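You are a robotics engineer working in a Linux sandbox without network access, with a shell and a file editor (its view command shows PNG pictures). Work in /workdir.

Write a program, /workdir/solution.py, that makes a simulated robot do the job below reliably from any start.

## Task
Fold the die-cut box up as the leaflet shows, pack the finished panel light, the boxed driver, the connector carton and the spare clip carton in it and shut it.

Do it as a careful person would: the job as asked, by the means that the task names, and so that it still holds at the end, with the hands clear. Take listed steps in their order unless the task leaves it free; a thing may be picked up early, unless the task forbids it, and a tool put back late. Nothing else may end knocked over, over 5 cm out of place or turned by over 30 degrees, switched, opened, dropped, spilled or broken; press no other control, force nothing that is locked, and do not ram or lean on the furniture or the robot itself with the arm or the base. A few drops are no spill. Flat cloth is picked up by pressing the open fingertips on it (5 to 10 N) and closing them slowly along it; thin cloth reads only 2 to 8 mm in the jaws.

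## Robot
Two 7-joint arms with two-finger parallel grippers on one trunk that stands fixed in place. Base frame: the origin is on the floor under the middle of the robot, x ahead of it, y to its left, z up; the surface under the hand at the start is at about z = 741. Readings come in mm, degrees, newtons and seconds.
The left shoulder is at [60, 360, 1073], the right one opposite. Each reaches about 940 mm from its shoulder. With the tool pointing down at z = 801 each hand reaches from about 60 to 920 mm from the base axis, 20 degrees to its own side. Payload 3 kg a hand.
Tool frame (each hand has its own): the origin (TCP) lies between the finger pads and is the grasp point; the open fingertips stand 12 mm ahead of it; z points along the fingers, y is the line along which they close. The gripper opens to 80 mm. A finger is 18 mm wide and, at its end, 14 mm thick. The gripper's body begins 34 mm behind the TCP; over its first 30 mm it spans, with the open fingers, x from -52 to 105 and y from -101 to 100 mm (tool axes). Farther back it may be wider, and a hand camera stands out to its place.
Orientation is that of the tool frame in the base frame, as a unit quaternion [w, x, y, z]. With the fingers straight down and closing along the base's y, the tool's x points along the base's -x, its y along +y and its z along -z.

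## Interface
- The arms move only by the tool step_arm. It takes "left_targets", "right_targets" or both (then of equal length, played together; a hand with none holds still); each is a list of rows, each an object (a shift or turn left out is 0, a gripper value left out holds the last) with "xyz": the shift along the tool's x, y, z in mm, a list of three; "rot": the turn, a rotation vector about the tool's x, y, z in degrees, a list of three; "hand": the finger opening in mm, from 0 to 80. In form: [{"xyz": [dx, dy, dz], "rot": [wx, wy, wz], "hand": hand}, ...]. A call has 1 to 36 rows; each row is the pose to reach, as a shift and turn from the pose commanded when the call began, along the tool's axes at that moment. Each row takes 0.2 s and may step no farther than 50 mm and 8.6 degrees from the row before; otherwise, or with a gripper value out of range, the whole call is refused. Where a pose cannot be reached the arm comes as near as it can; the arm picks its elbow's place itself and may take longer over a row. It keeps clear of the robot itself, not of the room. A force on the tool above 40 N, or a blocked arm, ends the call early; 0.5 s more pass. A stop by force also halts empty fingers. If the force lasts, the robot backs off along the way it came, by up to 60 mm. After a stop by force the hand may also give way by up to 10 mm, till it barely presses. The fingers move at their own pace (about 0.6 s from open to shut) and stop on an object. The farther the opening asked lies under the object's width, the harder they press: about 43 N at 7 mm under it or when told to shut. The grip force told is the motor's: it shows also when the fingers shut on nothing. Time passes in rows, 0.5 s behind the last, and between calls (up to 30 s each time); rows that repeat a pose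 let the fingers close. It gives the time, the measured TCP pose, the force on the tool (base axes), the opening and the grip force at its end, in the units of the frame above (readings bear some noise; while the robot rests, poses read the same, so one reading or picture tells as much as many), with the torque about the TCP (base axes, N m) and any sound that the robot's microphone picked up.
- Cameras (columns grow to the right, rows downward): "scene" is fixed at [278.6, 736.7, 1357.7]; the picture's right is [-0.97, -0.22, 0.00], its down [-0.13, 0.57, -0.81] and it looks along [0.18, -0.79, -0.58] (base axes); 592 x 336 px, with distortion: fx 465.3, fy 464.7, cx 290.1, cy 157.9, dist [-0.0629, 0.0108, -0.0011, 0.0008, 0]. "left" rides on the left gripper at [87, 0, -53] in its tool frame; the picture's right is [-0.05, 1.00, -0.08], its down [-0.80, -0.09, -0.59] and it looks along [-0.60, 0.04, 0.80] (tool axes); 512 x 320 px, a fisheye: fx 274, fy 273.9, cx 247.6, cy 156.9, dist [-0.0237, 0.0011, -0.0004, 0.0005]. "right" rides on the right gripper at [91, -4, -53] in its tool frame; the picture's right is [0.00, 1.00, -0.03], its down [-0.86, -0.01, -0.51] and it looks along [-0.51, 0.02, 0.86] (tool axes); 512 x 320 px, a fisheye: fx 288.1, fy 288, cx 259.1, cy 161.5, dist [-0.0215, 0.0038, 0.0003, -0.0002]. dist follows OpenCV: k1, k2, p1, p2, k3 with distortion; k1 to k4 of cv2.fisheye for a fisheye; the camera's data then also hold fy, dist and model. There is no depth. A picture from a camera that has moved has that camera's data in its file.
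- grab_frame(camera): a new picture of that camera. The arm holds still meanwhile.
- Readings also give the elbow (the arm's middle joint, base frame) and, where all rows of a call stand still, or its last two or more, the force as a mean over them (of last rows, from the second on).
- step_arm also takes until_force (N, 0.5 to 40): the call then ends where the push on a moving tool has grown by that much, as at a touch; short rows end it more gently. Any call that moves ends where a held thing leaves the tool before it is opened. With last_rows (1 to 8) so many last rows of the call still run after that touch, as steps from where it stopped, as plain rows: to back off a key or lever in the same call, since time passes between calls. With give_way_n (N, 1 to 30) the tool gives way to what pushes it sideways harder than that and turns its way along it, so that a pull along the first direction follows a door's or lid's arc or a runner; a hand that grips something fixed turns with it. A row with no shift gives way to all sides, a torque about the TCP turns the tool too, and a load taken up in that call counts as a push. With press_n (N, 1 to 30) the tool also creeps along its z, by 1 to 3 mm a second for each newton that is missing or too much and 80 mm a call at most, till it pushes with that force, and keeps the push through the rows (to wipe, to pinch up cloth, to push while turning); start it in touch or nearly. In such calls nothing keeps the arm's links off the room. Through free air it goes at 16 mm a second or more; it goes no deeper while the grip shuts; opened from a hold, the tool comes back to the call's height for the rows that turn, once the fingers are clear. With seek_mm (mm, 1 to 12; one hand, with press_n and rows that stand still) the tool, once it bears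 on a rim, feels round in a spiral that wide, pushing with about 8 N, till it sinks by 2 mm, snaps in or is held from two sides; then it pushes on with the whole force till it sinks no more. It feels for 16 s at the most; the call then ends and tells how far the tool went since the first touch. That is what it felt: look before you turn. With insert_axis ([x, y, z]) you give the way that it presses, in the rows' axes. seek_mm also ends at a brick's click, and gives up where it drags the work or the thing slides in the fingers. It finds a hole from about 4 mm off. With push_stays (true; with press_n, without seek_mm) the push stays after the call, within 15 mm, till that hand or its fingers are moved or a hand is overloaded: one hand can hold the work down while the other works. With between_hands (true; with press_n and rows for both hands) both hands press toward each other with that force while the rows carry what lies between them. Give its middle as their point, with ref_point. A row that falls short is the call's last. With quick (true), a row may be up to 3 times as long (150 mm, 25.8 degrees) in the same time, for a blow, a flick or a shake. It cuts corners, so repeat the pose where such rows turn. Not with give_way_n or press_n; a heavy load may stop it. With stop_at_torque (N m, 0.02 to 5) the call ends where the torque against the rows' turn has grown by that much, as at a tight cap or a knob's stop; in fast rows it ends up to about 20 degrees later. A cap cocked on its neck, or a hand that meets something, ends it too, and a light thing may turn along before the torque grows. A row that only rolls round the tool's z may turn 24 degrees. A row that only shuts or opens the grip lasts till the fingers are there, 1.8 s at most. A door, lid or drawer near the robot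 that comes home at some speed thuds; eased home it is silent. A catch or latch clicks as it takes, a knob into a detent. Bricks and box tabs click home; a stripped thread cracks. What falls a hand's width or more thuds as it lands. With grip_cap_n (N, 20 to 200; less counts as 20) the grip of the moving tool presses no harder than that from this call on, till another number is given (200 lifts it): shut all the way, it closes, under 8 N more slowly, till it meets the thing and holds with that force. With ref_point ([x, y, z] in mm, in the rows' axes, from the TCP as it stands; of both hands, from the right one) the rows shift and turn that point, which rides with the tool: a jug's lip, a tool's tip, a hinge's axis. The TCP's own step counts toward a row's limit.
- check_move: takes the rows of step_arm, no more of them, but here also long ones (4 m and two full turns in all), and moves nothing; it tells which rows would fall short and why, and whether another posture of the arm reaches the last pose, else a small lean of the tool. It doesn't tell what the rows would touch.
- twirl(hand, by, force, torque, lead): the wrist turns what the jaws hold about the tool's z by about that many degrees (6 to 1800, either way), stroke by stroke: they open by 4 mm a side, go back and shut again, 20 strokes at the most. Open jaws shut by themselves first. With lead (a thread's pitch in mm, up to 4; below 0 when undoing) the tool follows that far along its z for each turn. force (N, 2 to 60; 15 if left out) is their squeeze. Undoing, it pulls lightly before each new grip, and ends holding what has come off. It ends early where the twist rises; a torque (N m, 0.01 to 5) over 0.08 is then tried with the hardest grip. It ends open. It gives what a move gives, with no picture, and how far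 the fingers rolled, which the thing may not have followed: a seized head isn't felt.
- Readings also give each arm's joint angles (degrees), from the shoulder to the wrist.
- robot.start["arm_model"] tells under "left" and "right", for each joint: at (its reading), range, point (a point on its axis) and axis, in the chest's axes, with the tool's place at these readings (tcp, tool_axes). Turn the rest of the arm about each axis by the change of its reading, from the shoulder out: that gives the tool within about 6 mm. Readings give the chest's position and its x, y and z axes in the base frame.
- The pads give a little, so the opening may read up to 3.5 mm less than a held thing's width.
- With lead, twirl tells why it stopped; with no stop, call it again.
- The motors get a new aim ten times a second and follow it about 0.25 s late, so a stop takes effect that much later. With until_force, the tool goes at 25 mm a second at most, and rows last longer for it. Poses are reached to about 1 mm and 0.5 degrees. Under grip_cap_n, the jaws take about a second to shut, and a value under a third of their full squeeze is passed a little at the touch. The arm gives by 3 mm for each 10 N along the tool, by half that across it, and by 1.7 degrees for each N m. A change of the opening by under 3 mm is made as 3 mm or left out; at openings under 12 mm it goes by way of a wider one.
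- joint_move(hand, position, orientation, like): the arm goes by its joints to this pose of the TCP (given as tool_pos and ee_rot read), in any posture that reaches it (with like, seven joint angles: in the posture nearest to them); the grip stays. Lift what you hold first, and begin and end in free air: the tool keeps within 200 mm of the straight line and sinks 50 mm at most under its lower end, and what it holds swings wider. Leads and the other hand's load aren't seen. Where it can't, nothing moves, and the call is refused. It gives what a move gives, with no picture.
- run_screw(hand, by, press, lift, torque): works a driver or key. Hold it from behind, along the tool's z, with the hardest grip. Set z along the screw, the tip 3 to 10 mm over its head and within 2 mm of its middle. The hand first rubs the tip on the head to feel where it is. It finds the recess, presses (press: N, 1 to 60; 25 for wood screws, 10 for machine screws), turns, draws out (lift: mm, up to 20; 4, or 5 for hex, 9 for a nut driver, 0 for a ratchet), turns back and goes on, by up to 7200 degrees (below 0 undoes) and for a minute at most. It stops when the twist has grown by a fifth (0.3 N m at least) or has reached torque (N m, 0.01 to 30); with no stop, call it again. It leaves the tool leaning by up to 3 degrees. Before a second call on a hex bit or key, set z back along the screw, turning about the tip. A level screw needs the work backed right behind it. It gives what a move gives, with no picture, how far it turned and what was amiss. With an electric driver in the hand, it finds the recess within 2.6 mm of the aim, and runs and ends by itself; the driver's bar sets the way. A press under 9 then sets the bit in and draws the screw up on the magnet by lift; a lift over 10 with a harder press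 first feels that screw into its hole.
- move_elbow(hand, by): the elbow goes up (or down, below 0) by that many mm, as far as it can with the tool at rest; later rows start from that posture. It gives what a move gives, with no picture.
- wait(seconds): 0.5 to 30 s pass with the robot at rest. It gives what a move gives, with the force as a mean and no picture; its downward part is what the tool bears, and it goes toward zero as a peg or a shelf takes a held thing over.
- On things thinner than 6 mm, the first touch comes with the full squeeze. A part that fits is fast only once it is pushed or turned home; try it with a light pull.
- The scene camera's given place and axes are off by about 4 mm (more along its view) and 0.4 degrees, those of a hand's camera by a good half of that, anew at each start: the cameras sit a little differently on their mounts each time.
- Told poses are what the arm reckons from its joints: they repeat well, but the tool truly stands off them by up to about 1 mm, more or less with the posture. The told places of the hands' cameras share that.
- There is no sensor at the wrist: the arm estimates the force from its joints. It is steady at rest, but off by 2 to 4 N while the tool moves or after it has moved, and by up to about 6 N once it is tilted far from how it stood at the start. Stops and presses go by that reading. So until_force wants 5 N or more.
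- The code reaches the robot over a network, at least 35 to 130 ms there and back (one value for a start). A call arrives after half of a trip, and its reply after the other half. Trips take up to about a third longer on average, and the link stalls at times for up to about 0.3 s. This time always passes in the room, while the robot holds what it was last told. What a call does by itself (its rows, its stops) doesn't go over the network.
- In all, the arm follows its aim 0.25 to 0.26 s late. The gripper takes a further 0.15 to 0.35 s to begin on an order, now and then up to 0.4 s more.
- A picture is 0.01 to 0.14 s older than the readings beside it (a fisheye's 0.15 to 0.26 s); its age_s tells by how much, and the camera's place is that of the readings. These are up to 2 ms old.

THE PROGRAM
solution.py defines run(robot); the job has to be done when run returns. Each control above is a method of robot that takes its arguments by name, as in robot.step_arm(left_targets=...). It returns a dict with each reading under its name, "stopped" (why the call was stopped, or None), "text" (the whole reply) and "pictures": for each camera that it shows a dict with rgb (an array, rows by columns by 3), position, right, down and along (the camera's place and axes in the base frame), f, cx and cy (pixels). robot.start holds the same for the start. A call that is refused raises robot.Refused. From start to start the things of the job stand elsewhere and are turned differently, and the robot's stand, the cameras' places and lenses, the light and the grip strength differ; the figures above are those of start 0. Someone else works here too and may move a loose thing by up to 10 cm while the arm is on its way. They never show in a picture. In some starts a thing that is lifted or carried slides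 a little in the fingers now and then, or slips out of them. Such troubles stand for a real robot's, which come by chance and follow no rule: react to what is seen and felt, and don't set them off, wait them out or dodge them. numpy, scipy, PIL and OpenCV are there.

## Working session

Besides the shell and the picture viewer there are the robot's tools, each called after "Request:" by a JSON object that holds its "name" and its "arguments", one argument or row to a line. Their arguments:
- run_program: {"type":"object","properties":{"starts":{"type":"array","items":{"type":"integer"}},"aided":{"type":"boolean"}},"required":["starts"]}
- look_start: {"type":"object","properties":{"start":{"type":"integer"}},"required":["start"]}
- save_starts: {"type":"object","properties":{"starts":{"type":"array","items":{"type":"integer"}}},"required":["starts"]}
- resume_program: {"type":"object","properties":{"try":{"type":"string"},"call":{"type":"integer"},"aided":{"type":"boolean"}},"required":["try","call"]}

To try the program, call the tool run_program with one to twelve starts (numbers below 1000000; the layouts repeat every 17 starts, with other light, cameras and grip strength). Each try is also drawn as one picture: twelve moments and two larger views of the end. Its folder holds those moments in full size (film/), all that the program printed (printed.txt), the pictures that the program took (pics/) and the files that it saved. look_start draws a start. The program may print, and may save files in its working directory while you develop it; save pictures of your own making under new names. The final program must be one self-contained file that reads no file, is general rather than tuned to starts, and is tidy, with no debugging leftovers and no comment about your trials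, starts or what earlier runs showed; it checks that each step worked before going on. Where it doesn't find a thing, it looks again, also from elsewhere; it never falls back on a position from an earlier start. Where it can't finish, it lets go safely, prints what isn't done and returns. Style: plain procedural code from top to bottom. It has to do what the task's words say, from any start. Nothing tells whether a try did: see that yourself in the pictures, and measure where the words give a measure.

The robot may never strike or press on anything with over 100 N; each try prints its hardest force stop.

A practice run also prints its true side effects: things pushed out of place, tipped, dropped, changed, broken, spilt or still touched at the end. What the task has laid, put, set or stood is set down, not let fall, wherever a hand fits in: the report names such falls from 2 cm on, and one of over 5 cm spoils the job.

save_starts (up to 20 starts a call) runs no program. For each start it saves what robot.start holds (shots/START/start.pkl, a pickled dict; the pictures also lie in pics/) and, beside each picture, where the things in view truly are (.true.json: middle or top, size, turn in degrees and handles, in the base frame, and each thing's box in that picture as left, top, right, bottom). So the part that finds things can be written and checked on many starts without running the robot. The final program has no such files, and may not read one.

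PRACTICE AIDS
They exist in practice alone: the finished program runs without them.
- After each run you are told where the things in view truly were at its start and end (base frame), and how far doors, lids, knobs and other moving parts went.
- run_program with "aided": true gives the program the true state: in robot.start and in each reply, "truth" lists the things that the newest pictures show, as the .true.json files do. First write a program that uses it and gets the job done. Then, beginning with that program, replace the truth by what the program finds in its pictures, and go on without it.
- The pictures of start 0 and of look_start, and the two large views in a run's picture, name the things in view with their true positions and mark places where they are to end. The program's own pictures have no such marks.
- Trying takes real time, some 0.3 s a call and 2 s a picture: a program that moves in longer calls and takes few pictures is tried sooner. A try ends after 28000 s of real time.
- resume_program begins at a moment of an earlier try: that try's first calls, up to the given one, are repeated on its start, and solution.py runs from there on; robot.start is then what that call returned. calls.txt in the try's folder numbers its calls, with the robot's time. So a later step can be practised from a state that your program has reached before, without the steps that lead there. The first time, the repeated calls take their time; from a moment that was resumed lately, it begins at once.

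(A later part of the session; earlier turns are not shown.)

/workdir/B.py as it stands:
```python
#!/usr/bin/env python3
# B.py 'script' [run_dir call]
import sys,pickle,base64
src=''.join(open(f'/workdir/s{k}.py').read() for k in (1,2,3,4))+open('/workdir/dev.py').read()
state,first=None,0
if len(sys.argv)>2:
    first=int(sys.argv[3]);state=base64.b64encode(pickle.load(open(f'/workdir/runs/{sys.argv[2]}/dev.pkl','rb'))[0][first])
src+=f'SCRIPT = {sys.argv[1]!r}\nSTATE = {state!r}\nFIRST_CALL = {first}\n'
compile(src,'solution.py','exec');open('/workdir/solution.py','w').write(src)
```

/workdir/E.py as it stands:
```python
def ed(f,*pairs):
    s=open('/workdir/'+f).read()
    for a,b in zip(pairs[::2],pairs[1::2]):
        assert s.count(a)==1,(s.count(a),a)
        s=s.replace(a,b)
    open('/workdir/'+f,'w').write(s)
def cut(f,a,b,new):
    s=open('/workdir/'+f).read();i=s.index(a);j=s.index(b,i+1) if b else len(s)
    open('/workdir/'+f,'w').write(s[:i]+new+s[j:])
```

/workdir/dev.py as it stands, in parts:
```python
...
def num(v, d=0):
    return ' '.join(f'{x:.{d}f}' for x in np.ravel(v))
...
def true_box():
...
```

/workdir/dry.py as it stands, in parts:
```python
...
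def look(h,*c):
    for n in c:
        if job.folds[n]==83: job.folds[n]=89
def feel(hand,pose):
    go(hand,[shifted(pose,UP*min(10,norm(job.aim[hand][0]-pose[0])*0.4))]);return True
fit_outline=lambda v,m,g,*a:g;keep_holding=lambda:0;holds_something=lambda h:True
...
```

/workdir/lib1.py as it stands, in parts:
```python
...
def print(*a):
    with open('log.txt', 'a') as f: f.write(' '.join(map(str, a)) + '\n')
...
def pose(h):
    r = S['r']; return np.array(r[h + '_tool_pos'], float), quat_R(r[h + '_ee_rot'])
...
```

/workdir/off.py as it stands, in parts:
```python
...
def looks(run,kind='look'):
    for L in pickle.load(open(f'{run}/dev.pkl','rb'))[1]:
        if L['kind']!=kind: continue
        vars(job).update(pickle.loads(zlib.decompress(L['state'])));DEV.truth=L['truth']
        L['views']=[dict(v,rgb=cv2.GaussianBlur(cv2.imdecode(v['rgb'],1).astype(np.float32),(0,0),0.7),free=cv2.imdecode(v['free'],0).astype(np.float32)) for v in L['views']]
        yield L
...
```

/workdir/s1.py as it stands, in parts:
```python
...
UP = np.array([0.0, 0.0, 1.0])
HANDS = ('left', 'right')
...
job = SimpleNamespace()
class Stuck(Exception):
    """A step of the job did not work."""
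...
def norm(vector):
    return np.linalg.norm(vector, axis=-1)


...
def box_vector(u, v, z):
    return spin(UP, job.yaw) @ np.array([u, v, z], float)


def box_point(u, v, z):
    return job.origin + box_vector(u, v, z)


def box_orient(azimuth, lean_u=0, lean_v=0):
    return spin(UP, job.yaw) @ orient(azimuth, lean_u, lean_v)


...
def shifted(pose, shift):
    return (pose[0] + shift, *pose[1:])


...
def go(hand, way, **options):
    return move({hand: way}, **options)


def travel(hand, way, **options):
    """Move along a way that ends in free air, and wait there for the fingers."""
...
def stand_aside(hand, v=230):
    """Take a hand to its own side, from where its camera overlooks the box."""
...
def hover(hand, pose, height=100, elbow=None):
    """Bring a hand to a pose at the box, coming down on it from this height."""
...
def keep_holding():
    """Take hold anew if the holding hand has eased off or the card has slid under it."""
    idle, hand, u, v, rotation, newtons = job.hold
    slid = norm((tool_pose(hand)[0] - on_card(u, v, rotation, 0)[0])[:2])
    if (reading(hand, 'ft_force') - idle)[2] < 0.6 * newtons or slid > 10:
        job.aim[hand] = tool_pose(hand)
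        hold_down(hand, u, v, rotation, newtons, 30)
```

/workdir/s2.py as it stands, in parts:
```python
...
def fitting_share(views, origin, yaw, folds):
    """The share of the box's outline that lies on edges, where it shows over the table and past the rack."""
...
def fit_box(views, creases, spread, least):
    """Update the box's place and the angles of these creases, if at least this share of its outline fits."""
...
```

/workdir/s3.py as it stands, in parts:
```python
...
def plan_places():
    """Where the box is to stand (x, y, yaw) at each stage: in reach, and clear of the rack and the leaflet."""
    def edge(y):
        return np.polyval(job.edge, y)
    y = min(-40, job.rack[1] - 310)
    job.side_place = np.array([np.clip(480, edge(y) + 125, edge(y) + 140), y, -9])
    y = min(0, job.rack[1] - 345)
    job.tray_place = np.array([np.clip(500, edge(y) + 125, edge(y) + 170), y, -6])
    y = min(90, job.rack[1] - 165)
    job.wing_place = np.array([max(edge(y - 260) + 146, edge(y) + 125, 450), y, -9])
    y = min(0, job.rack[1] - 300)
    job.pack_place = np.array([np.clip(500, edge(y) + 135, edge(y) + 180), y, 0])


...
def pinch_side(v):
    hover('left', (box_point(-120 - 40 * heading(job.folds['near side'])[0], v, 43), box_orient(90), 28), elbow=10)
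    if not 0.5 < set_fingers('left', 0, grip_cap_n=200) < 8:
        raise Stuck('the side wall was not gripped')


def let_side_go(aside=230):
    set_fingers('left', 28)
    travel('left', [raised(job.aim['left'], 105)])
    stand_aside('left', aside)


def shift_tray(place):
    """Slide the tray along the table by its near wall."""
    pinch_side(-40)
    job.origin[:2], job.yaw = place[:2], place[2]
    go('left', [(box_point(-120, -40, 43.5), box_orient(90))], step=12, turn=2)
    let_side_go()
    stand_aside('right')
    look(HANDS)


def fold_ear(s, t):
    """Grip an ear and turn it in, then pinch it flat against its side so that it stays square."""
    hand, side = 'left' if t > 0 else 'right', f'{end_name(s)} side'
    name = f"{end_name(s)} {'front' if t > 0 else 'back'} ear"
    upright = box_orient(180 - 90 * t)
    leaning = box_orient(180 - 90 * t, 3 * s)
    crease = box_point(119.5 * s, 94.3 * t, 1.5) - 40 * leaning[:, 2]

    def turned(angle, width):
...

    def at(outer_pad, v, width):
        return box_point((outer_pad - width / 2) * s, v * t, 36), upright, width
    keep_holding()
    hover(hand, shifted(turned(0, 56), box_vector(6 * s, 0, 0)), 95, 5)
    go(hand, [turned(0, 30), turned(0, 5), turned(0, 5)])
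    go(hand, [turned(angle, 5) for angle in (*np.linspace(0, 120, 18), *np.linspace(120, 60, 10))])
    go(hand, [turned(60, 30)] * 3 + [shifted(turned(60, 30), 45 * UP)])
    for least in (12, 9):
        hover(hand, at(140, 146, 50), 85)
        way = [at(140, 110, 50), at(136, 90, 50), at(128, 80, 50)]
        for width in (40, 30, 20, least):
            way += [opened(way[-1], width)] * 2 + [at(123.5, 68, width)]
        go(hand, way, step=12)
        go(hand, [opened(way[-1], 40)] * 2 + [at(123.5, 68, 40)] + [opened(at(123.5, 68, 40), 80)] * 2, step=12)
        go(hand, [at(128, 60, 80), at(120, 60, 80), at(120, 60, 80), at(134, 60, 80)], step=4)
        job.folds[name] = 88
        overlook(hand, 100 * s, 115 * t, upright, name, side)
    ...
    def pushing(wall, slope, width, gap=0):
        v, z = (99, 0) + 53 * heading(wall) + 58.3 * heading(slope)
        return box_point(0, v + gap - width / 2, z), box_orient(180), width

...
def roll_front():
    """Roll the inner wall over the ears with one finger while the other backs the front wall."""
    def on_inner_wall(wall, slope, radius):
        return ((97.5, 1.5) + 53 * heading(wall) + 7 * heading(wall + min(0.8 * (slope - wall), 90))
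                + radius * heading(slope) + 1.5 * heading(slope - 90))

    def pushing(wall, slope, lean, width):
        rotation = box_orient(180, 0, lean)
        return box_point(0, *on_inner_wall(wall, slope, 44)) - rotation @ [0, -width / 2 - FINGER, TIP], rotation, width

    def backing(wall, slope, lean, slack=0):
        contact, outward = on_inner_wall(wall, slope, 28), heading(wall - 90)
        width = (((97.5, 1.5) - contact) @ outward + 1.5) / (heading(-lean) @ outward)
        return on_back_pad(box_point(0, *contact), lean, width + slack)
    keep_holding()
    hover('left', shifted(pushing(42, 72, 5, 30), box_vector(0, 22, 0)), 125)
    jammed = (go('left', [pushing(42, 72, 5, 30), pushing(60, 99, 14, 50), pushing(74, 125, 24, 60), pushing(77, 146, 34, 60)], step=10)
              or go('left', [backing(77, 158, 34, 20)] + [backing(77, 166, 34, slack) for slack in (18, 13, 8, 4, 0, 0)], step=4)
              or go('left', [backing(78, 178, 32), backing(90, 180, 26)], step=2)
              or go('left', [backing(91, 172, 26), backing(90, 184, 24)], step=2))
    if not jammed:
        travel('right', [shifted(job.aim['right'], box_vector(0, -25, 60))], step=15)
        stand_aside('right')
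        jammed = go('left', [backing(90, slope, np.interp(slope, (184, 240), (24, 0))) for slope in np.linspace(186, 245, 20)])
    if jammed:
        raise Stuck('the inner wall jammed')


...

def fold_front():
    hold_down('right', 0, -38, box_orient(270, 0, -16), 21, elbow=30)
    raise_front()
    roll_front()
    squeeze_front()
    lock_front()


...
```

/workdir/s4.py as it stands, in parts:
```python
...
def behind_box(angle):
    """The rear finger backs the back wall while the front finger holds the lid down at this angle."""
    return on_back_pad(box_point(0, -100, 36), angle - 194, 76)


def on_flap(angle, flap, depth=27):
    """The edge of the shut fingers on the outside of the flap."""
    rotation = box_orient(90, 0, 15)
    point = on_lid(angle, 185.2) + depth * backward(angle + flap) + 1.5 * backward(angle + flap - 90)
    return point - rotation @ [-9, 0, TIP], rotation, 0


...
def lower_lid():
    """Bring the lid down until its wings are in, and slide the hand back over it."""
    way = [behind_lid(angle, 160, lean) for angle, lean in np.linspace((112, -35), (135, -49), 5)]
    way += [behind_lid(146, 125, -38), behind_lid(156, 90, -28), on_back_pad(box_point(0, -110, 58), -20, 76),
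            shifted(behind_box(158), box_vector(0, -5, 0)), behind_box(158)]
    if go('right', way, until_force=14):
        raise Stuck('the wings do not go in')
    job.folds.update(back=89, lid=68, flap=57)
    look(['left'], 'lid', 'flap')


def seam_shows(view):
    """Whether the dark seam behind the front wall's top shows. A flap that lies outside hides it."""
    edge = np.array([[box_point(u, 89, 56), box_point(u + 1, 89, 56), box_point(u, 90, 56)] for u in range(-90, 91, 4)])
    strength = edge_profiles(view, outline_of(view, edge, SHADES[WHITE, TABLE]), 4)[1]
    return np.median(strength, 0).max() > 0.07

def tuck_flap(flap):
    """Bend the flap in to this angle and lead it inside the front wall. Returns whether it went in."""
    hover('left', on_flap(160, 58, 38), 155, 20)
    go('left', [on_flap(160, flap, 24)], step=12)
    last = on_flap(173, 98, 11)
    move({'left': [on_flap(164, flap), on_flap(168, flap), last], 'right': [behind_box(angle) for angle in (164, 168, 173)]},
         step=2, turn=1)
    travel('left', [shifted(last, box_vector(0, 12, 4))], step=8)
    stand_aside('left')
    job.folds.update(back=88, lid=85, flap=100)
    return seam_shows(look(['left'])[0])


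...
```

```bash
cd /workdir && python3 - <<'EOF'
from E import *
ed('s4.py','''        raise Stuck('the wings do not go in')
    job.folds.update(back=89, lid=68, flap=57)
    look(['left'], 'lid', 'flap')
''','''        raise Stuck('the wings do not go in')


def follow_box():
    """The box slides ahead of the right hand, so find it anew and back it again."""
    for _ in range(2):
        job.folds.update(back=89, lid=68, flap=57)
        look(['left'], 'lid')
        travel('right', [behind_box(158)], step=3, turn=2)
''','''    hover('left', on_flap(160, 58, 38), 155, 20)''','''    follow_box()
    hover('left', on_flap(160, 58, 38), 155, 20)''')
cut('s3.py','def shift_tray(place):','def fold_ear(','''def shift_tray(place):
    """Slide the tray along the table by its near wall until it stands in this place."""
    for _ in range(4):
        if norm(place[:2] - job.origin[:2]) < 9 and abs(place[2] - job.yaw) < 2.5:
            return
        pinch_side(-40)
        job.origin[:2], job.yaw = place[:2], place[2]
        go('left', [(box_point(-120, -40, 43.5), box_orient(90))], step=12, turn=2)
        let_side_go()
        stand_aside('right')
        look(HANDS)
    raise Stuck('the tray does not slide')


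''')
ed('s3.py','''    for least in (12, 9):
''','''    for least in (12, 9, 9):
        keep_holding()
''','''def fold_front():
''','''def fold_front():
    shift_tray(job.tray_place)
''',"shifted(pushing(42, 72, 5, 30), box_vector(0, 22, 0))","shifted(pushing(42, 72, 5, 14), box_vector(0, 22, 0))","job.rack[1] - 345","job.rack[1] - 350")
ed('dry.py','''def feel(hand,pose):
    go(hand,[shifted(pose,UP*min(10,norm(job.aim[hand][0]-pose[0])*0.4))]);return True''','''def feel(hand,pose,*a):
    go(hand,[pose]);return True
seam_shows=lambda v:True''','''job.folds[n]=89
''','''job.folds[n]=89
    return [0]
''')
from off import *
for r in sorted(glob.glob('runs/08[26]*')+glob.glob('runs/093*')):
    for L in looks(r):
        if 'flap' in L['args'] and job.folds['lid']==68:
            ok=fit_box(L['views'],('lid',),24,0.6); t=true_box()
            print(r[9:],ok,num((job.origin-t[0])[:2],1),round(fitting_share(L['views'],job.origin,job.yaw,job.folds),2),round(job.folds['lid']),end=' | ')
EOF
echo; for e in "340 302" "310 380" "480 350" "420 195"; do echo "== $e"; python3 dry.py $e | cut -c1-170; done
```

```text
start17 True 2.0 -1.1 0.79 68 | start19 True 2.5 -0.8 0.95 67 | start20 True 1.0 -0.7 0.94 65 | start22 True 1.7 -0.2 0.83 67 | start26 True 1.4 -0.6 0.9 72 | start27 True 2.2 -0.6 0.95 68 | start28 True 2.9 0.6 0.82 68 | start29 True 2.0 0.0 0.96 68 | start33 True 0.9 -0.5 0.8 68 | start38 True 1.3 0.1 0.95 67 | start40 True 0.7 1.1 0.96 68 | start41 True 2.6 -0.2 0.92 64 | start48 True 2.2 0.1 0.94 64 | start53 True 1.8 -0.5 0.9 73 | start56 True 2.3 0.1 0.97 65 | start57 True 1.5 0.0 0.76 69 | start58 True 1.2 -0.1 0.89 72 | start59 True 2.0 -0.0 0.97 65 | start60 True 2.2 -0.8 0.95 68 | start61 True 1.8 -0.4 0.94 64 | start63 True 2.5 -0.9 0.77 68 | start64 True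 2.1 0.2 0.95 68 | start65 True 1.9 -0.4 0.97 68 | start66 True 1.3 -1.5 0.78 68 | start67 True 1.8 0.4 0.93 65 | start68 True -0.3 -0.2 0.94 68 | 
== 340 302
== ['340', '302'] [480. -40.  -9.] [500. -48.  -6.] [486.  90.  -9.] [500.   0.   0.]
meet 28 lift_edge<stand_up[-1]<fold_sides (8, 5)l [-120 10 56] q[ 40 21 7 142 -42 13 -12]
meet 31 overlook<stand_up[-1]<fold_sides (8, 5)l [-125 23 165] q[-35 6 84 149 15 22 26]
meet 31 stand_aside<stand_up[-1]<fold_sides (8, 5)l [-125 23 165] q[-36 6 84 149 13 22 27]
meet 27 crease_front<raise_front<fold_front (8, 7)l [-0 97 92] q[ 22 23 11 130 3 25 24]
meet 27 roll_front<fold_front (8, 8)r [ -0 -43 29] q[ 4 31 25 138 13 6 -72]
meet 25 hover<lift_edge<stand_up[-1]<crease_lid (8, 5)l [-136 -262 90] q[ 32 29 31 125 -46 32 -0]
meet 25 lift_edge<stand_up[-1]<crease_lid (8, 5)l [-110 -262 48] q[ 53 32 8 122 -32 23 -11]
jump 54 carry<lay_lamp<pack_lamp l [ 24 106 177] q[ -30 15 53 137 58 32 -209]
meet 26 tuck_flap<shut_lid (5, 5)r [ 0 -69 61] q[ 17 25 17 134 45 15 -12]
== 310 380
== ['310', '380'] [450. -40.  -9.] [480.   0.  -6.] [456.  90.  -9.] [490.   0.   0.]
meet 27 lift_edge<stand_up[-1]<fold_sides (8, 5)l [-120 10 56] q[ 43 19 6 145 -45 12 -6]
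meet 32 overlook<stand_up[-1]<fold_sides (8, 5)l [-125 23 165] q[-51 11 100 153 0 20 39]
jump 30 overlook<stand_up[-1]<fold_sides l [-125 23 165] q[-55 8 106 153 9 20 32]
meet 32 stand_aside<stand_up[-1]<fold_sides (8, 5)l [-125 23 165] q[-55 8 106 153 9 20 32]
meet 27 crease_front<raise_front<fold_front (8, 7)l [-0 97 92] q[ 25 17 6 138 10 23 16]
meet 27 roll_front<fold_front (8, 8)r [ -0 -43 29] q[ 11 32 24 137 8 4 -62]
meet 28 hover<lift_edge<stand_up[-1]<crease_lid (8, 5)l [-136 -262 90] q[ 41 26 25 127 -41 29 0]
meet 27 lift_edge<stand_up[-1]<crease_lid (8, 5)l [-110 -262 48] q[ 56 31 7 124 -33 22 -7]
jump 51 carry<lay_lamp<pack_lamp l [ 24 106 177] q[ -36 15 60 139 58 31 -209]
meet 23 tuck_flap<shut_lid (5, 5)r [ 0 -69 61] q[ 16 25 19 136 47 14 -13]
== 480 350
== ['480', '350'] [605. -40.  -9.] [605.   0.  -6.] [626.  90.  -9.] [615.   0.   0.]
meet 30 lift_edge<stand_up[-1]<fold_sides (8, 5)l [-120 10 56] q[ 28 30 11 127 -34 18 -30]
meet 31 overlook<stand_up[-1]<fold_sides (8, 5)l [-125 23 165] q[ 6 15 32 131 9 30 21]
meet 31 stand_aside<stand_up[-1]<fold_sides (8, 5)l [-125 23 165] q[ 6 15 33 131 8 30 21]
meet 27 crease_front<raise_front<fold_front (8, 7)l [ 0 97 92] q[ 11 31 14 114 -2 33 19]
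meet 27 roll_front<fold_front (8, 8)r [ -0 -43 29] q[ 3 43 25 114 -8 18 -56]
meet 22 hover<lift_edge<stand_up[-1]<crease_lid (8, 5)l [-136 -262 90] q[ 39 34 14 111 -29 31 -25]
meet 24 lift_edge<stand_up[-1]<crease_lid (8, 5)l [-110 -262 48] q[ 39 42 12 105 -30 29 -25]
meet 34 raise_back<crease_lid (7, 5)r [ 117 -145 167] q[ 31 54 -4 62 -36 89 -53]
== 420 195
== ['420', '195'] [ 545. -115.   -9.] [ 545. -155.   -6.] [566.  30.  -9.] [ 555. -105.    0.]
meet 26 lift_edge<stand_up[-1]<fold_sides (8, 5)l [-120 10 56] q[ 35 31 14 123 -37 22 -18]
meet 33 overlook<stand_up[-1]<fold_sides (8, 5)l [-125 23 165] q[ 18 16 30 130 7 27 32]
meet 33 stand_aside<stand_up[-1]<fold_sides (8, 5)l [-125 23 165] q[ 17 16 31 130 6 27 33]
meet 27 let_side_go<shift_tray<fold_ears (7, 5)l [-120 -40 105] q[ 48 35 9 104 -8 42 -35]
meet 27 stand_aside<let_side_go<shift_tray<fold_ears (7, 5)l [-120 -40 105] q[ 48 35 9 104 -8 42 -35]
meet 29 overlook<raise_front<fold_front (8, 5)l [-40 150 165] q[ 27 19 11 119 -5 42 36]
meet 29 hover<crease_front<raise_front<fold_front (8, 5)l [-40 150 165] q[ 27 19 11 119 -5 42 36]
meet 27 crease_front<raise_front<fold_front (8, 7)l [ 0 97 92] q[ 28 35 13 107 -4 35 35]
meet 29 hover<roll_front<fold_front (8, 5)l [-40 150 165] q[ 27 19 11 119 -6 42 36]
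meet 27 roll_front<fold_front (8, 8)r [ -0 -43 29] q[-10 30 26 137 14 11 -86]
meet 25 hover<lift_edge<stand_up[-1]<crease_lid (8, 5)l [-136 -262 90] q[ 52 36 9 107 -24 33 -21]
meet 25 lift_edge<stand_up[-1]<crease_lid (8, 5)l [-110 -262 48] q[ 52 43 7 101 -24 31 -22]
```

```bash
cd /workdir && python3 - <<'EOF'
from E import *
ed('s4.py',"        look(['left'], 'lid')\n","        look(['left'], 'lid', 'flap')\n")
EOF
./B.py "rest()"
```

```text
(no output)
```

Request:
{"name": "run_program", "arguments": {
  "starts": [69,70,71,72,73,75,76,78,79,81,83,84],
  "aided": true
}}

```text
start 69: the program ran to its end; ended at 1335 s after 685 calls; force stops 1, the hardest at 44 N; side effects: none; picture: runs/094_start69/film.png
truly, at the start (base frame, mm): die-cut box middle [594.0, -31.0, 737.0], turned 175.0 degrees; finished panel light middle [540.0, 247.0, 824.0], turned -3.0 degrees; die-cut box inside top [593.0, -32.0, 739.0], turned 175.0 degrees; boxed driver middle [390.0, -475.0, 747.0], turned -179.0 degrees; connector carton middle [487.0, -505.0, 746.0], turned 40.0 degrees; spare clip carton middle [768.0, -539.0, 746.0], turned 174.0 degrees; spring clip middle [467.0, 245.0, 824.0], turned to -0.0 degrees (shut 0.0, open 140.0); die-cut box right front ear middle [460.0, 106.0, 737.0], turned to 0.0 degrees (shut 90.0, open 0.0); die-cut box right side middle [448.0, -17.0, 737.0], turned to 0.0 degrees (shut 90.0, open 0.0); die-cut box right lid wing middle [436.0, -264.0, 737.0], turned to 0.0 degrees (shut 90.0, open 0.0); spring clip middle [612.0, 237.0, 824.0], turned to -0.0 degrees (shut 0.0, open 140.0); die-cut box lid flap middle [561.0, -387.0, 737.0], turned to 0.0 degrees (shut 90.0, open 0.0); die-cut box front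 wall middle [605.0, 93.0, 737.0], turned to -0.0 degrees (shut 90.0, open 0.0); die-cut box lid middle [571.0, -273.0, 737.0], turned to 0.0 degrees (shut 90.0, open 0.0); die-cut box wall top middle [608.0, 123.0, 737.0], turned to -0.0 degrees (shut 90.0, open 0.0); die-cut box inner wall middle [610.0, 152.0, 737.0], turned to -0.0 degrees (shut 90.0, open 0.0)
truly, at the end (base frame, mm): die-cut box wall top middle [502.0, 51.0, 791.0], turned to 81.4 degrees (shut 90.0, open 0.0); die-cut box front wall middle [502.0, 54.0, 764.0], turned to 89.5 degrees (shut 90.0, open 0.0); die-cut box back wall middle [507.0, -143.0, 764.0], turned to 87.6 degrees (shut 90.0, open 0.0); die-cut box inner wall middle [502.0, 47.0, 765.0], turned to 97.8 degrees (shut 90.0, open 0.0); die-cut box lid flap middle [503.0, 42.0, 767.0], turned to 87.0 degrees (shut 90.0, open 0.0); die-cut box lid middle [505.0, -51.0, 790.0], turned to 92.7 degrees (shut 90.0, open 0.0); die-cut box left side middle [624.0, -41.0, 764.0], turned to 89.3 degrees (shut 90.0, open 0.0); die-cut box right lid wing middle [389.0, -50.0, 769.0], turned to 88.5 degrees (shut 90.0, open 0.0); die-cut box right side middle [385.0, -47.0, 764.0], turned to 89.8 degrees (shut 90.0, open 0.0); box leaflet middle [897.0, -160.0, 868.0], turned -93.0 degrees
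truly, parts that move: spring clip turns from 0 (shut) to 140 (open) degrees: -0 at the start, -0 to -0 on the way, -0 at the end; die-cut box right front ear turns from 90 (shut) to 0 (open) degrees: 0 at the start, -22.1 to 167.6 on the way, 89.6 at the end; die-cut box right side turns from 90 (shut) to 0 (open) degrees: 0 at the start, 0 to 144.9 on the way, 89.8 at the end; die-cut box right lid wing turns from 90 (shut) to 0 (open) degrees: 0 at the start, -1 to 164.8 on the way, 88.5 at the end; spring clip turns from 0 (shut) to 140 (open) degrees: -0 at the start, -0 to -0 on the way, -0 at the end; die-cut box lid flap turns from 90 (shut) to 0 (open) degrees: 0 at the start, -1.4 to 100.7 on the way, 87 at the end; die-cut box front wall turns from 90 (shut) to 0 (open) degrees: -0 at the start, -0.1 to 91.1 on the way, 89.5 at the end; die-cut box lid turns from 90 (shut) to 0 (open) degrees: 0 at the start, -1.6 to 92.7 on the way, 92.7 at the end

start 70: the program ran to its end; ended at 1291 s after 649 calls; force stops 1, the hardest at 51 N; side effects: none; picture: runs/094_start70/film.png
truly, at the start (base frame, mm): die-cut box middle [450.0, 150.0, 740.0], turned -177.0 degrees; finished panel light middle [509.0, 491.0, 827.0], turned -4.0 degrees; die-cut box inside top [450.0, 148.0, 742.0], turned -177.0 degrees; boxed driver middle [590.0, -259.0, 750.0], turned 52.0 degrees; connector carton middle [410.0, -312.0, 749.0], turned -133.0 degrees; spare clip carton middle [742.0, -240.0, 749.0], turned 125.0 degrees; die-cut box left lid wing middle [598.0, -90.0, 740.0], turned to 0.0 degrees (shut 90.0, open 0.0); die-cut box lid flap middle [467.0, -208.0, 740.0], turned to 0.0 degrees (shut 90.0, open 0.0); die-cut box left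 front ear middle [590.0, 280.0, 740.0], turned to 0.0 degrees (shut 90.0, open 0.0); spring clip middle [581.0, 481.0, 827.0], turned to -0.0 degrees (shut 0.0, open 140.0); die-cut box lid middle [462.0, -93.0, 740.0], turned to 0.0 degrees (shut 90.0, open 0.0); die-cut box left back ear middle [602.0, 33.0, 740.0], turned to 0.0 degrees (shut 90.0, open 0.0); die-cut box left side middle [596.0, 157.0, 740.0], turned to 0.0 degrees (shut 90.0, open 0.0); die-cut box front wall middle [444.0, 274.0, 740.0], turned to -0.0 degrees (shut 90.0, open 0.0); die-cut box wall top middle [443.0, 304.0, 740.0], turned to -0.0 degrees (shut 90.0, open 0.0); die-cut box inner wall middle [442.0, 333.0, 740.0], turned to -0.0 degrees (shut 90.0, open 0.0)
truly, at the end (base frame, mm): die-cut box wall top middle [458.0, 110.0, 794.0], turned to 79.8 degrees (shut 90.0, open 0.0); die-cut box front wall middle [458.0, 113.0, 767.0], turned to 89.6 degrees (shut 90.0, open 0.0); die-cut box lid flap middle [458.0, 102.0, 773.0], turned to 87.9 degrees (shut 90.0, open 0.0); die-cut box inner wall middle [458.0, 106.0, 768.0], turned to 99.3 degrees (shut 90.0, open 0.0); die-cut box back wall middle [463.0, -83.0, 767.0], turned to 87.6 degrees (shut 90.0, open 0.0); die-cut box lid middle [460.0, 9.0, 794.0], turned to 91.7 degrees (shut 90.0, open 0.0); die-cut box left side middle [580.0, 19.0, 767.0], turned to 89.2 degrees (shut 90.0, open 0.0); die-cut box right lid wing middle [345.0, 9.0, 773.0], turned to 89.1 degrees (shut 90.0, open 0.0); die-cut box right side middle [341.0, 13.0, 767.0], turned to 90.1 degrees (shut 90.0, open 0.0); box leaflet middle [832.0, 107.0, 871.0], turned -99.0 degrees
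truly, parts that move: die-cut box left lid wing turns from 90 (shut) to 0 (open) degrees: 0 at the start, 0 to 165.9 on the way, 88.7 at the end; die-cut box lid flap turns from 90 (shut) to 0 (open) degrees: 0 at the start, -1 to 104.7 on the way, 87.9 at the end; die-cut box left front ear turns from 90 (shut) to 0 (open) degrees: 0 at the start, -22.2 to 167.3 on the way, 89.6 at the end; spring clip turns from 0 (shut) to 140 (open) degrees: -0 at the start, -0 to -0 on the way, -0 at the end; die-cut box lid turns from 90 (shut) to 0 (open) degrees: 0 at the start, -1.6 to 91.7 on the way, 91.7 at the end; die-cut box left back ear turns from 90 (shut) to 0 (open) degrees: 0 at the start, -22.1 to 168.9 on the way, 89.8 at the end; die-cut box left side turns from 90 (shut) to 0 (open) degrees: 0 at the start, 0 to 145 on the way, 89.2 at the end; die-cut box front wall turns from 90 (shut) to 0 (open) degrees: -0 at the start, -0 to 90.7 on the way, 89.6 at the end

start 71: the program ran to its end; ended at 1270 s after 642 calls; force stops 0; side effects: none; picture: runs/094_start71/film.png
truly, at the start (base frame, mm): die-cut box middle [662.0, 85.0, 749.0], turned 171.0 degrees; finished panel light middle [669.0, 366.0, 836.0], turned 3.0 degrees; die-cut box inside top [661.0, 83.0, 750.0], turned 171.0 degrees; boxed driver middle [934.0, -260.0, 758.0], turned 78.0 degrees; connector carton middle [757.0, -503.0, 757.0], turned -8.0 degrees; spare clip carton middle [749.0, -401.0, 757.0], turned 81.0 degrees; die-cut box right side middle [517.0, 107.0, 749.0], turned to 0.0 degrees (shut 90.0, open 0.0); die-cut box right front ear middle [536.0, 229.0, 749.0], turned to 0.0 degrees (shut 90.0, open 0.0); spring clip middle [596.0,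 357.0, 835.0], turned to -0.0 degrees (shut 0.0, open 140.0); die-cut box right lid wing middle [490.0, -138.0, 749.0], turned to 0.0 degrees (shut 90.0, open 0.0); die-cut box right back ear middle [498.0, -15.0, 749.0], turned to 0.0 degrees (shut 90.0, open 0.0); die-cut box lid flap middle [607.0, -269.0, 749.0], turned to 0.0 degrees (shut 90.0, open 0.0); die-cut box lid middle [625.0, -156.0, 749.0], turned to 0.0 degrees (shut 90.0, open 0.0); die-cut box front wall middle [681.0, 208.0, 749.0], turned to -0.0 degrees (shut 90.0, open 0.0); die-cut box wall top middle [685.0, 237.0, 749.0], turned to -0.0 degrees (shut 90.0, open 0.0); die-cut box back wall middle [643.0, -38.0, 749.0], turned to -0.0 degrees (shut 90.0, open 0.0)
truly, at the end (base frame, mm): die-cut box wall top middle [621.0, 115.0, 802.0], turned to 79.5 degrees (shut 90.0, open 0.0); die-cut box front wall middle [621.0, 118.0, 775.0], turned to 89.6 degrees (shut 90.0, open 0.0); die-cut box lid flap middle [621.0, 107.0, 781.0], turned to 87.6 degrees (shut 90.0, open 0.0); die-cut box inner wall middle [621.0, 111.0, 777.0], turned to 99.6 degrees (shut 90.0, open 0.0); die-cut box back wall middle [622.0, -78.0, 775.0], turned to 87.6 degrees (shut 90.0, open 0.0); die-cut box lid middle [621.0, 13.0, 802.0], turned to 92.1 degrees (shut 90.0, open 0.0); die-cut box left side middle [741.0, 21.0, 775.0], turned to 89.2 degrees (shut 90.0, open 0.0); die-cut box right lid wing middle [506.0, 17.0, 781.0], turned to 89.1 degrees (shut 90.0, open 0.0); die-cut box right side middle [502.0, 20.0, 775.0], turned to 89.9 degrees (shut 90.0, open 0.0); box leaflet middle [1020.0, 95.0, 880.0], turned -99.0 degrees
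truly, parts that move: die-cut box right side turns from 90 (shut) to 0 (open) degrees: 0 at the start, 0 to 145.3 on the way, 89.9 at the end; die-cut box right front ear turns from 90 (shut) to 0 (open) degrees: 0 at the start, -23.3 to 168.3 on the way, 89.6 at the end; spring clip turns from 0 (shut) to 140 (open) degrees: -0 at the start, -0 to -0 on the way, -0 at the end; die-cut box right lid wing turns from 90 (shut) to 0 (open) degrees: 0 at the start, -0.2 to 166.7 on the way, 89.1 at the end; die-cut box right back ear turns from 90 (shut) to 0 (open) degrees: 0 at the start, -23.3 to 169.2 on the way, 89.5 at the end; die-cut box lid flap turns from 90 (shut) to 0 (open) degrees: 0 at the start, -1.2 to 102.5 on the way, 87.6 at the end; die-cut box lid turns from 90 (shut) to 0 (open) degrees: 0 at the start, -1.5 to 92.1 on the way, 92.1 at the end; die-cut box front wall turns from 90 (shut) to 0 (open) degrees: -0 at the start, -0 to 91 on the way, 89.6 at the end

start 72: the program ran to its end; ended at 1380 s after 685 calls; force stops 0; side effects: none; picture: runs/094_start72/film.png
truly, at the start (base frame, mm): die-cut box middle [590.0, -99.0, 744.0], turned 151.0 degrees; finished panel light middle [666.0, 219.0, 831.0], turned -6.0 degrees; die-cut box inside top [590.0, -101.0, 746.0], turned 151.0 degrees; boxed driver middle [640.0, -439.0, 754.0], turned -131.0 degrees; connector carton middle [473.0, -512.0, 753.0], turned -135.0 degrees; spare clip carton middle [716.0, -553.0, 753.0], turned 139.0 degrees; spring clip middle [593.0, 221.0, 831.0], turned to -0.0 degrees (shut 0.0, open 140.0); die-cut box right front ear middle [523.0, 80.0, 744.0], turned to 0.0 degrees (shut 90.0, open 0.0); die-cut box right side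 middle [463.0, -28.0, 744.0], turned to 0.0 degrees (shut 90.0, open 0.0); die-cut box front wall middle [651.0, 9.0, 744.0], turned to -0.0 degrees (shut 90.0, open 0.0); die-cut box wall top middle [666.0, 35.0, 744.0], turned to -0.0 degrees (shut 90.0, open 0.0); die-cut box inner wall middle [680.0, 61.0, 744.0], turned to -0.0 degrees (shut 90.0, open 0.0); spring clip middle [737.0, 206.0, 831.0], turned to -0.0 degrees (shut 0.0, open 140.0); die-cut box right back ear middle [403.0, -136.0, 744.0], turned to 0.0 degrees (shut 90.0, open 0.0); die-cut box lid flap middle [416.0, -412.0, 744.0], turned to 0.0 degrees (shut 90.0, open 0.0); die-cut box left lid wing middle [589.0, -381.0, 744.0], turned to 0.0 degrees (shut 90.0, open 0.0)
truly, at the end (base frame, mm): die-cut box wall top middle [568.0, 32.0, 798.0], turned to 85.6 degrees (shut 90.0, open 0.0); die-cut box front wall middle [568.0, 36.0, 771.0], turned to 89.5 degrees (shut 90.0, open 0.0); die-cut box back wall middle [571.0, -161.0, 771.0], turned to 88.2 degrees (shut 90.0, open 0.0); die-cut box inner wall middle [568.0, 28.0, 772.0], turned to 93.6 degrees (shut 90.0, open 0.0); die-cut box lid flap middle [568.0, 24.0, 774.0], turned to 87.8 degrees (shut 90.0, open 0.0); die-cut box lid middle [569.0, -69.0, 797.0], turned to 92.1 degrees (shut 90.0, open 0.0); die-cut box left side middle [689.0, -61.0, 771.0], turned to 89.3 degrees (shut 90.0, open 0.0); die-cut box right lid wing middle [454.0, -67.0, 776.0], turned to 88.7 degrees (shut 90.0, open 0.0); die-cut box right side middle [450.0, -64.0, 771.0], turned to 90.1 degrees (shut 90.0, open 0.0); box leaflet middle [950.0, -113.0, 876.0], turned -90.0 degrees
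truly, parts that move: spring clip turns from 0 (shut) to 140 (open) degrees: -0 at the start, -0 to -0 on the way, -0 at the end; die-cut box right front ear turns from 90 (shut) to 0 (open) degrees: 0 at the start, -21.4 to 167.2 on the way, 89.6 at the end; die-cut box right side turns from 90 (shut) to 0 (open) degrees: 0 at the start, -0.1 to 144.6 on the way, 90.1 at the end; die-cut box front wall turns from 90 (shut) to 0 (open) degrees: -0 at the start, -0 to 91.2 on the way, 89.5 at the end; die-cut box wall top turns from 90 (shut) to 0 (open) degrees: -0 at the start, -0 to 98.1 on the way, 85.6 at the end; die-cut box inner wall turns from 90 (shut) to 0 (open) degrees: -0 at the start, -9 to 111.8 on the way, 93.6 at the end; spring clip turns from 0 (shut) to 140 (open) degrees: -0 at the start, -0 to -0 on the way, -0 at the end; die-cut box right back ear turns from 90 (shut) to 0 (open) degrees: 0 at the start, -21.3 to 171.5 on the way, 89.5 at the end

start 73: the program ran to its end; ended at 1314 s after 672 calls; force stops 1, the hardest at 40 N; side effects: none; picture: runs/094_start73/film.png
truly, at the start (base frame, mm): die-cut box middle [608.0, -6.0, 733.0], turned 159.0 degrees; finished panel light middle [645.0, 289.0, 820.0], turned -7.0 degrees; die-cut box inside top [607.0, -8.0, 734.0], turned 159.0 degrees; boxed driver middle [607.0, -486.0, 742.0], turned 68.0 degrees; connector carton middle [671.0, -496.0, 741.0], turned -8.0 degrees; spare clip carton middle [459.0, -470.0, 741.0], turned 168.0 degrees; die-cut box lid flap middle [477.0, -339.0, 733.0], turned to 0.0 degrees (shut 90.0, open 0.0); die-cut box lid middle [519.0, -232.0, 733.0], turned to 0.0 degrees (shut 90.0, open 0.0); die-cut box left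 lid wing middle [644.0, -285.0, 733.0], turned to 0.0 degrees (shut 90.0, open 0.0); die-cut box right lid wing middle [391.0, -186.0, 733.0], turned to 0.0 degrees (shut 90.0, open 0.0); die-cut box right side middle [472.0, 47.0, 733.0], turned to 0.0 degrees (shut 90.0, open 0.0); die-cut box right back ear middle [427.0, -68.0, 733.0], turned to 0.0 degrees (shut 90.0, open 0.0); die-cut box back wall middle [562.0, -122.0, 733.0], turned to -0.0 degrees (shut 90.0, open 0.0); die-cut box right front ear middle [517.0, 162.0, 733.0], turned to 0.0 degrees (shut 90.0, open 0.0); die-cut box left back ear middle [699.0, -174.0, 733.0], turned to 0.0 degrees (shut 90.0, open 0.0); spring clip middle [572.0, 291.0, 820.0], turned to -0.0 degrees (shut 0.0, open 140.0)
truly, at the end (base frame, mm): die-cut box wall top middle [547.0, 95.0, 787.0], turned to 79.4 degrees (shut 90.0, open 0.0); die-cut box front wall middle [547.0, 98.0, 760.0], turned to 89.6 degrees (shut 90.0, open 0.0); die-cut box back wall middle [549.0, -98.0, 760.0], turned to 87.7 degrees (shut 90.0, open 0.0); die-cut box inner wall middle [547.0, 91.0, 761.0], turned to 99.7 degrees (shut 90.0, open 0.0); die-cut box lid flap middle [547.0, 87.0, 762.0], turned to 86.8 degrees (shut 90.0, open 0.0); die-cut box lid middle [548.0, -7.0, 785.0], turned to 93.0 degrees (shut 90.0, open 0.0); die-cut box left side middle [668.0, 2.0, 760.0], turned to 89.4 degrees (shut 90.0, open 0.0); die-cut box right lid wing middle [433.0, -5.0, 764.0], turned to 88.5 degrees (shut 90.0, open 0.0); die-cut box right side middle [429.0, -1.0, 760.0], turned to 90.0 degrees (shut 90.0, open 0.0); box leaflet middle [943.0, -35.0, 864.0], turned -106.0 degrees
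truly, parts that move: die-cut box lid flap turns from 90 (shut) to 0 (open) degrees: 0 at the start, -1 to 104.1 on the way, 86.8 at the end; die-cut box lid turns from 90 (shut) to 0 (open) degrees: 0 at the start, -1.7 to 93 on the way, 93 at the end; die-cut box left lid wing turns from 90 (shut) to 0 (open) degrees: 0 at the start, 0 to 165 on the way, 88.4 at the end; die-cut box right lid wing turns from 90 (shut) to 0 (open) degrees: 0 at the start, -1 to 165.9 on the way, 88.5 at the end; die-cut box right side turns from 90 (shut) to 0 (open) degrees: 0 at the start, 0 to 144.1 on the way, 90 at the end; die-cut box right back ear turns from 90 (shut) to 0 (open) degrees: 0 at the start, -19.8 to 172 on the way, 89.6 at the end; die-cut box back wall turns from 90 (shut) to 0 (open) degrees: -0 at the start, -0.1 to 90.5 on the way, 87.7 at the end; die-cut box right front ear turns from 90 (shut) to 0 (open) degrees: 0 at the start, -19.8 to 169.6 on the way, 89.6 at the end

start 75: the program ran to its end; ended at 1359 s after 665 calls; force stops 2, the hardest at 40 N; side effects: none; picture: runs/094_start75/film.png
truly, at the start (base frame, mm): die-cut box middle [545.0, 85.0, 745.0], turned -161.0 degrees; finished panel light middle [536.0, 384.0, 832.0], turned 6.0 degrees; die-cut box inside top [545.0, 84.0, 747.0], turned -161.0 degrees; boxed driver middle [865.0, -284.0, 755.0], turned -160.0 degrees; connector carton middle [652.0, -403.0, 754.0], turned -48.0 degrees; spare clip carton middle [490.0, -290.0, 754.0], turned 127.0 degrees; spring clip middle [609.0, 385.0, 832.0], turned to -0.0 degrees (shut 0.0, open 140.0); die-cut box left front ear middle [641.0, 250.0, 745.0], turned to 0.0 degrees (shut 90.0, open 0.0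); die-cut box left side middle [682.0, 134.0, 745.0], turned to 0.0 degrees (shut 90.0, open 0.0); die-cut box front wall middle [503.0, 202.0, 745.0], turned to -0.0 degrees (shut 90.0, open 0.0); spring clip middle [464.0, 370.0, 832.0], turned to -0.0 degrees (shut 0.0, open 140.0); die-cut box right lid wing middle [499.0, -193.0, 745.0], turned to 0.0 degrees (shut 90.0, open 0.0); die-cut box wall top middle [493.0, 231.0, 745.0], turned to -0.0 degrees (shut 90.0, open 0.0); die-cut box lid flap middle [664.0, -252.0, 745.0], turned to 0.0 degrees (shut 90.0, open 0.0); die-cut box inner wall middle [483.0, 258.0, 745.0], turned to -0.0 degrees (shut 90.0, open 0.0); die-cut box lid middle [626.0, -144.0, 745.0], turned to 0.0 degrees (shut 90.0, open 0.0)
truly, at the end (base frame, mm): die-cut box wall top middle [519.0, 103.0, 799.0], turned to 79.5 degrees (shut 90.0, open 0.0); die-cut box back wall middle [519.0, -90.0, 772.0], turned to 87.7 degrees (shut 90.0, open 0.0); die-cut box front wall middle [519.0, 106.0, 772.0], turned to 89.6 degrees (shut 90.0, open 0.0); die-cut box inner wall middle [519.0, 99.0, 774.0], turned to 99.6 degrees (shut 90.0, open 0.0); die-cut box lid flap middle [519.0, 95.0, 774.0], turned to 86.8 degrees (shut 90.0, open 0.0); die-cut box lid middle [519.0, 2.0, 797.0], turned to 93.0 degrees (shut 90.0, open 0.0); die-cut box left side middle [639.0, 8.0, 772.0], turned to 89.4 degrees (shut 90.0, open 0.0); die-cut box right lid wing middle [404.0, 5.0, 776.0], turned to 88.9 degrees (shut 90.0, open 0.0); die-cut box right side middle [400.0, 9.0, 772.0], turned to 90.1 degrees (shut 90.0, open 0.0); box leaflet middle [899.0, 32.0, 876.0], turned -83.0 degrees
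truly, parts that move: spring clip turns from 0 (shut) to 140 (open) degrees: -0 at the start, -0 to -0 on the way, -0 at the end; die-cut box left front ear turns from 90 (shut) to 0 (open) degrees: 0 at the start, -23.4 to 169.4 on the way, 89.6 at the end; die-cut box left side turns from 90 (shut) to 0 (open) degrees: 0 at the start, 0 to 145.4 on the way, 89.4 at the end; die-cut box front wall turns from 90 (shut) to 0 (open) degrees: -0 at the start, -0 to 90.5 on the way, 89.6 at the end; spring clip turns from 0 (shut) to 140 (open) degrees: -0 at the start, -0 to -0 on the way, -0 at the end; die-cut box right lid wing turns from 90 (shut) to 0 (open) degrees: 0 at the start, -0.2 to 166.9 on the way, 88.9 at the end; die-cut box wall top turns from 90 (shut) to 0 (open) degrees: -0 at the start, -0 to 97.4 on the way, 79.5 at the end; die-cut box lid flap turns from 90 (shut) to 0 (open) degrees: 0 at the start, -1.4 to 101.7 on the way, 86.8 at the end

start 76: the program ran to its end; ended at 1348 s after 652 calls; force stops 0; side effects: none; picture: runs/094_start76/film.png
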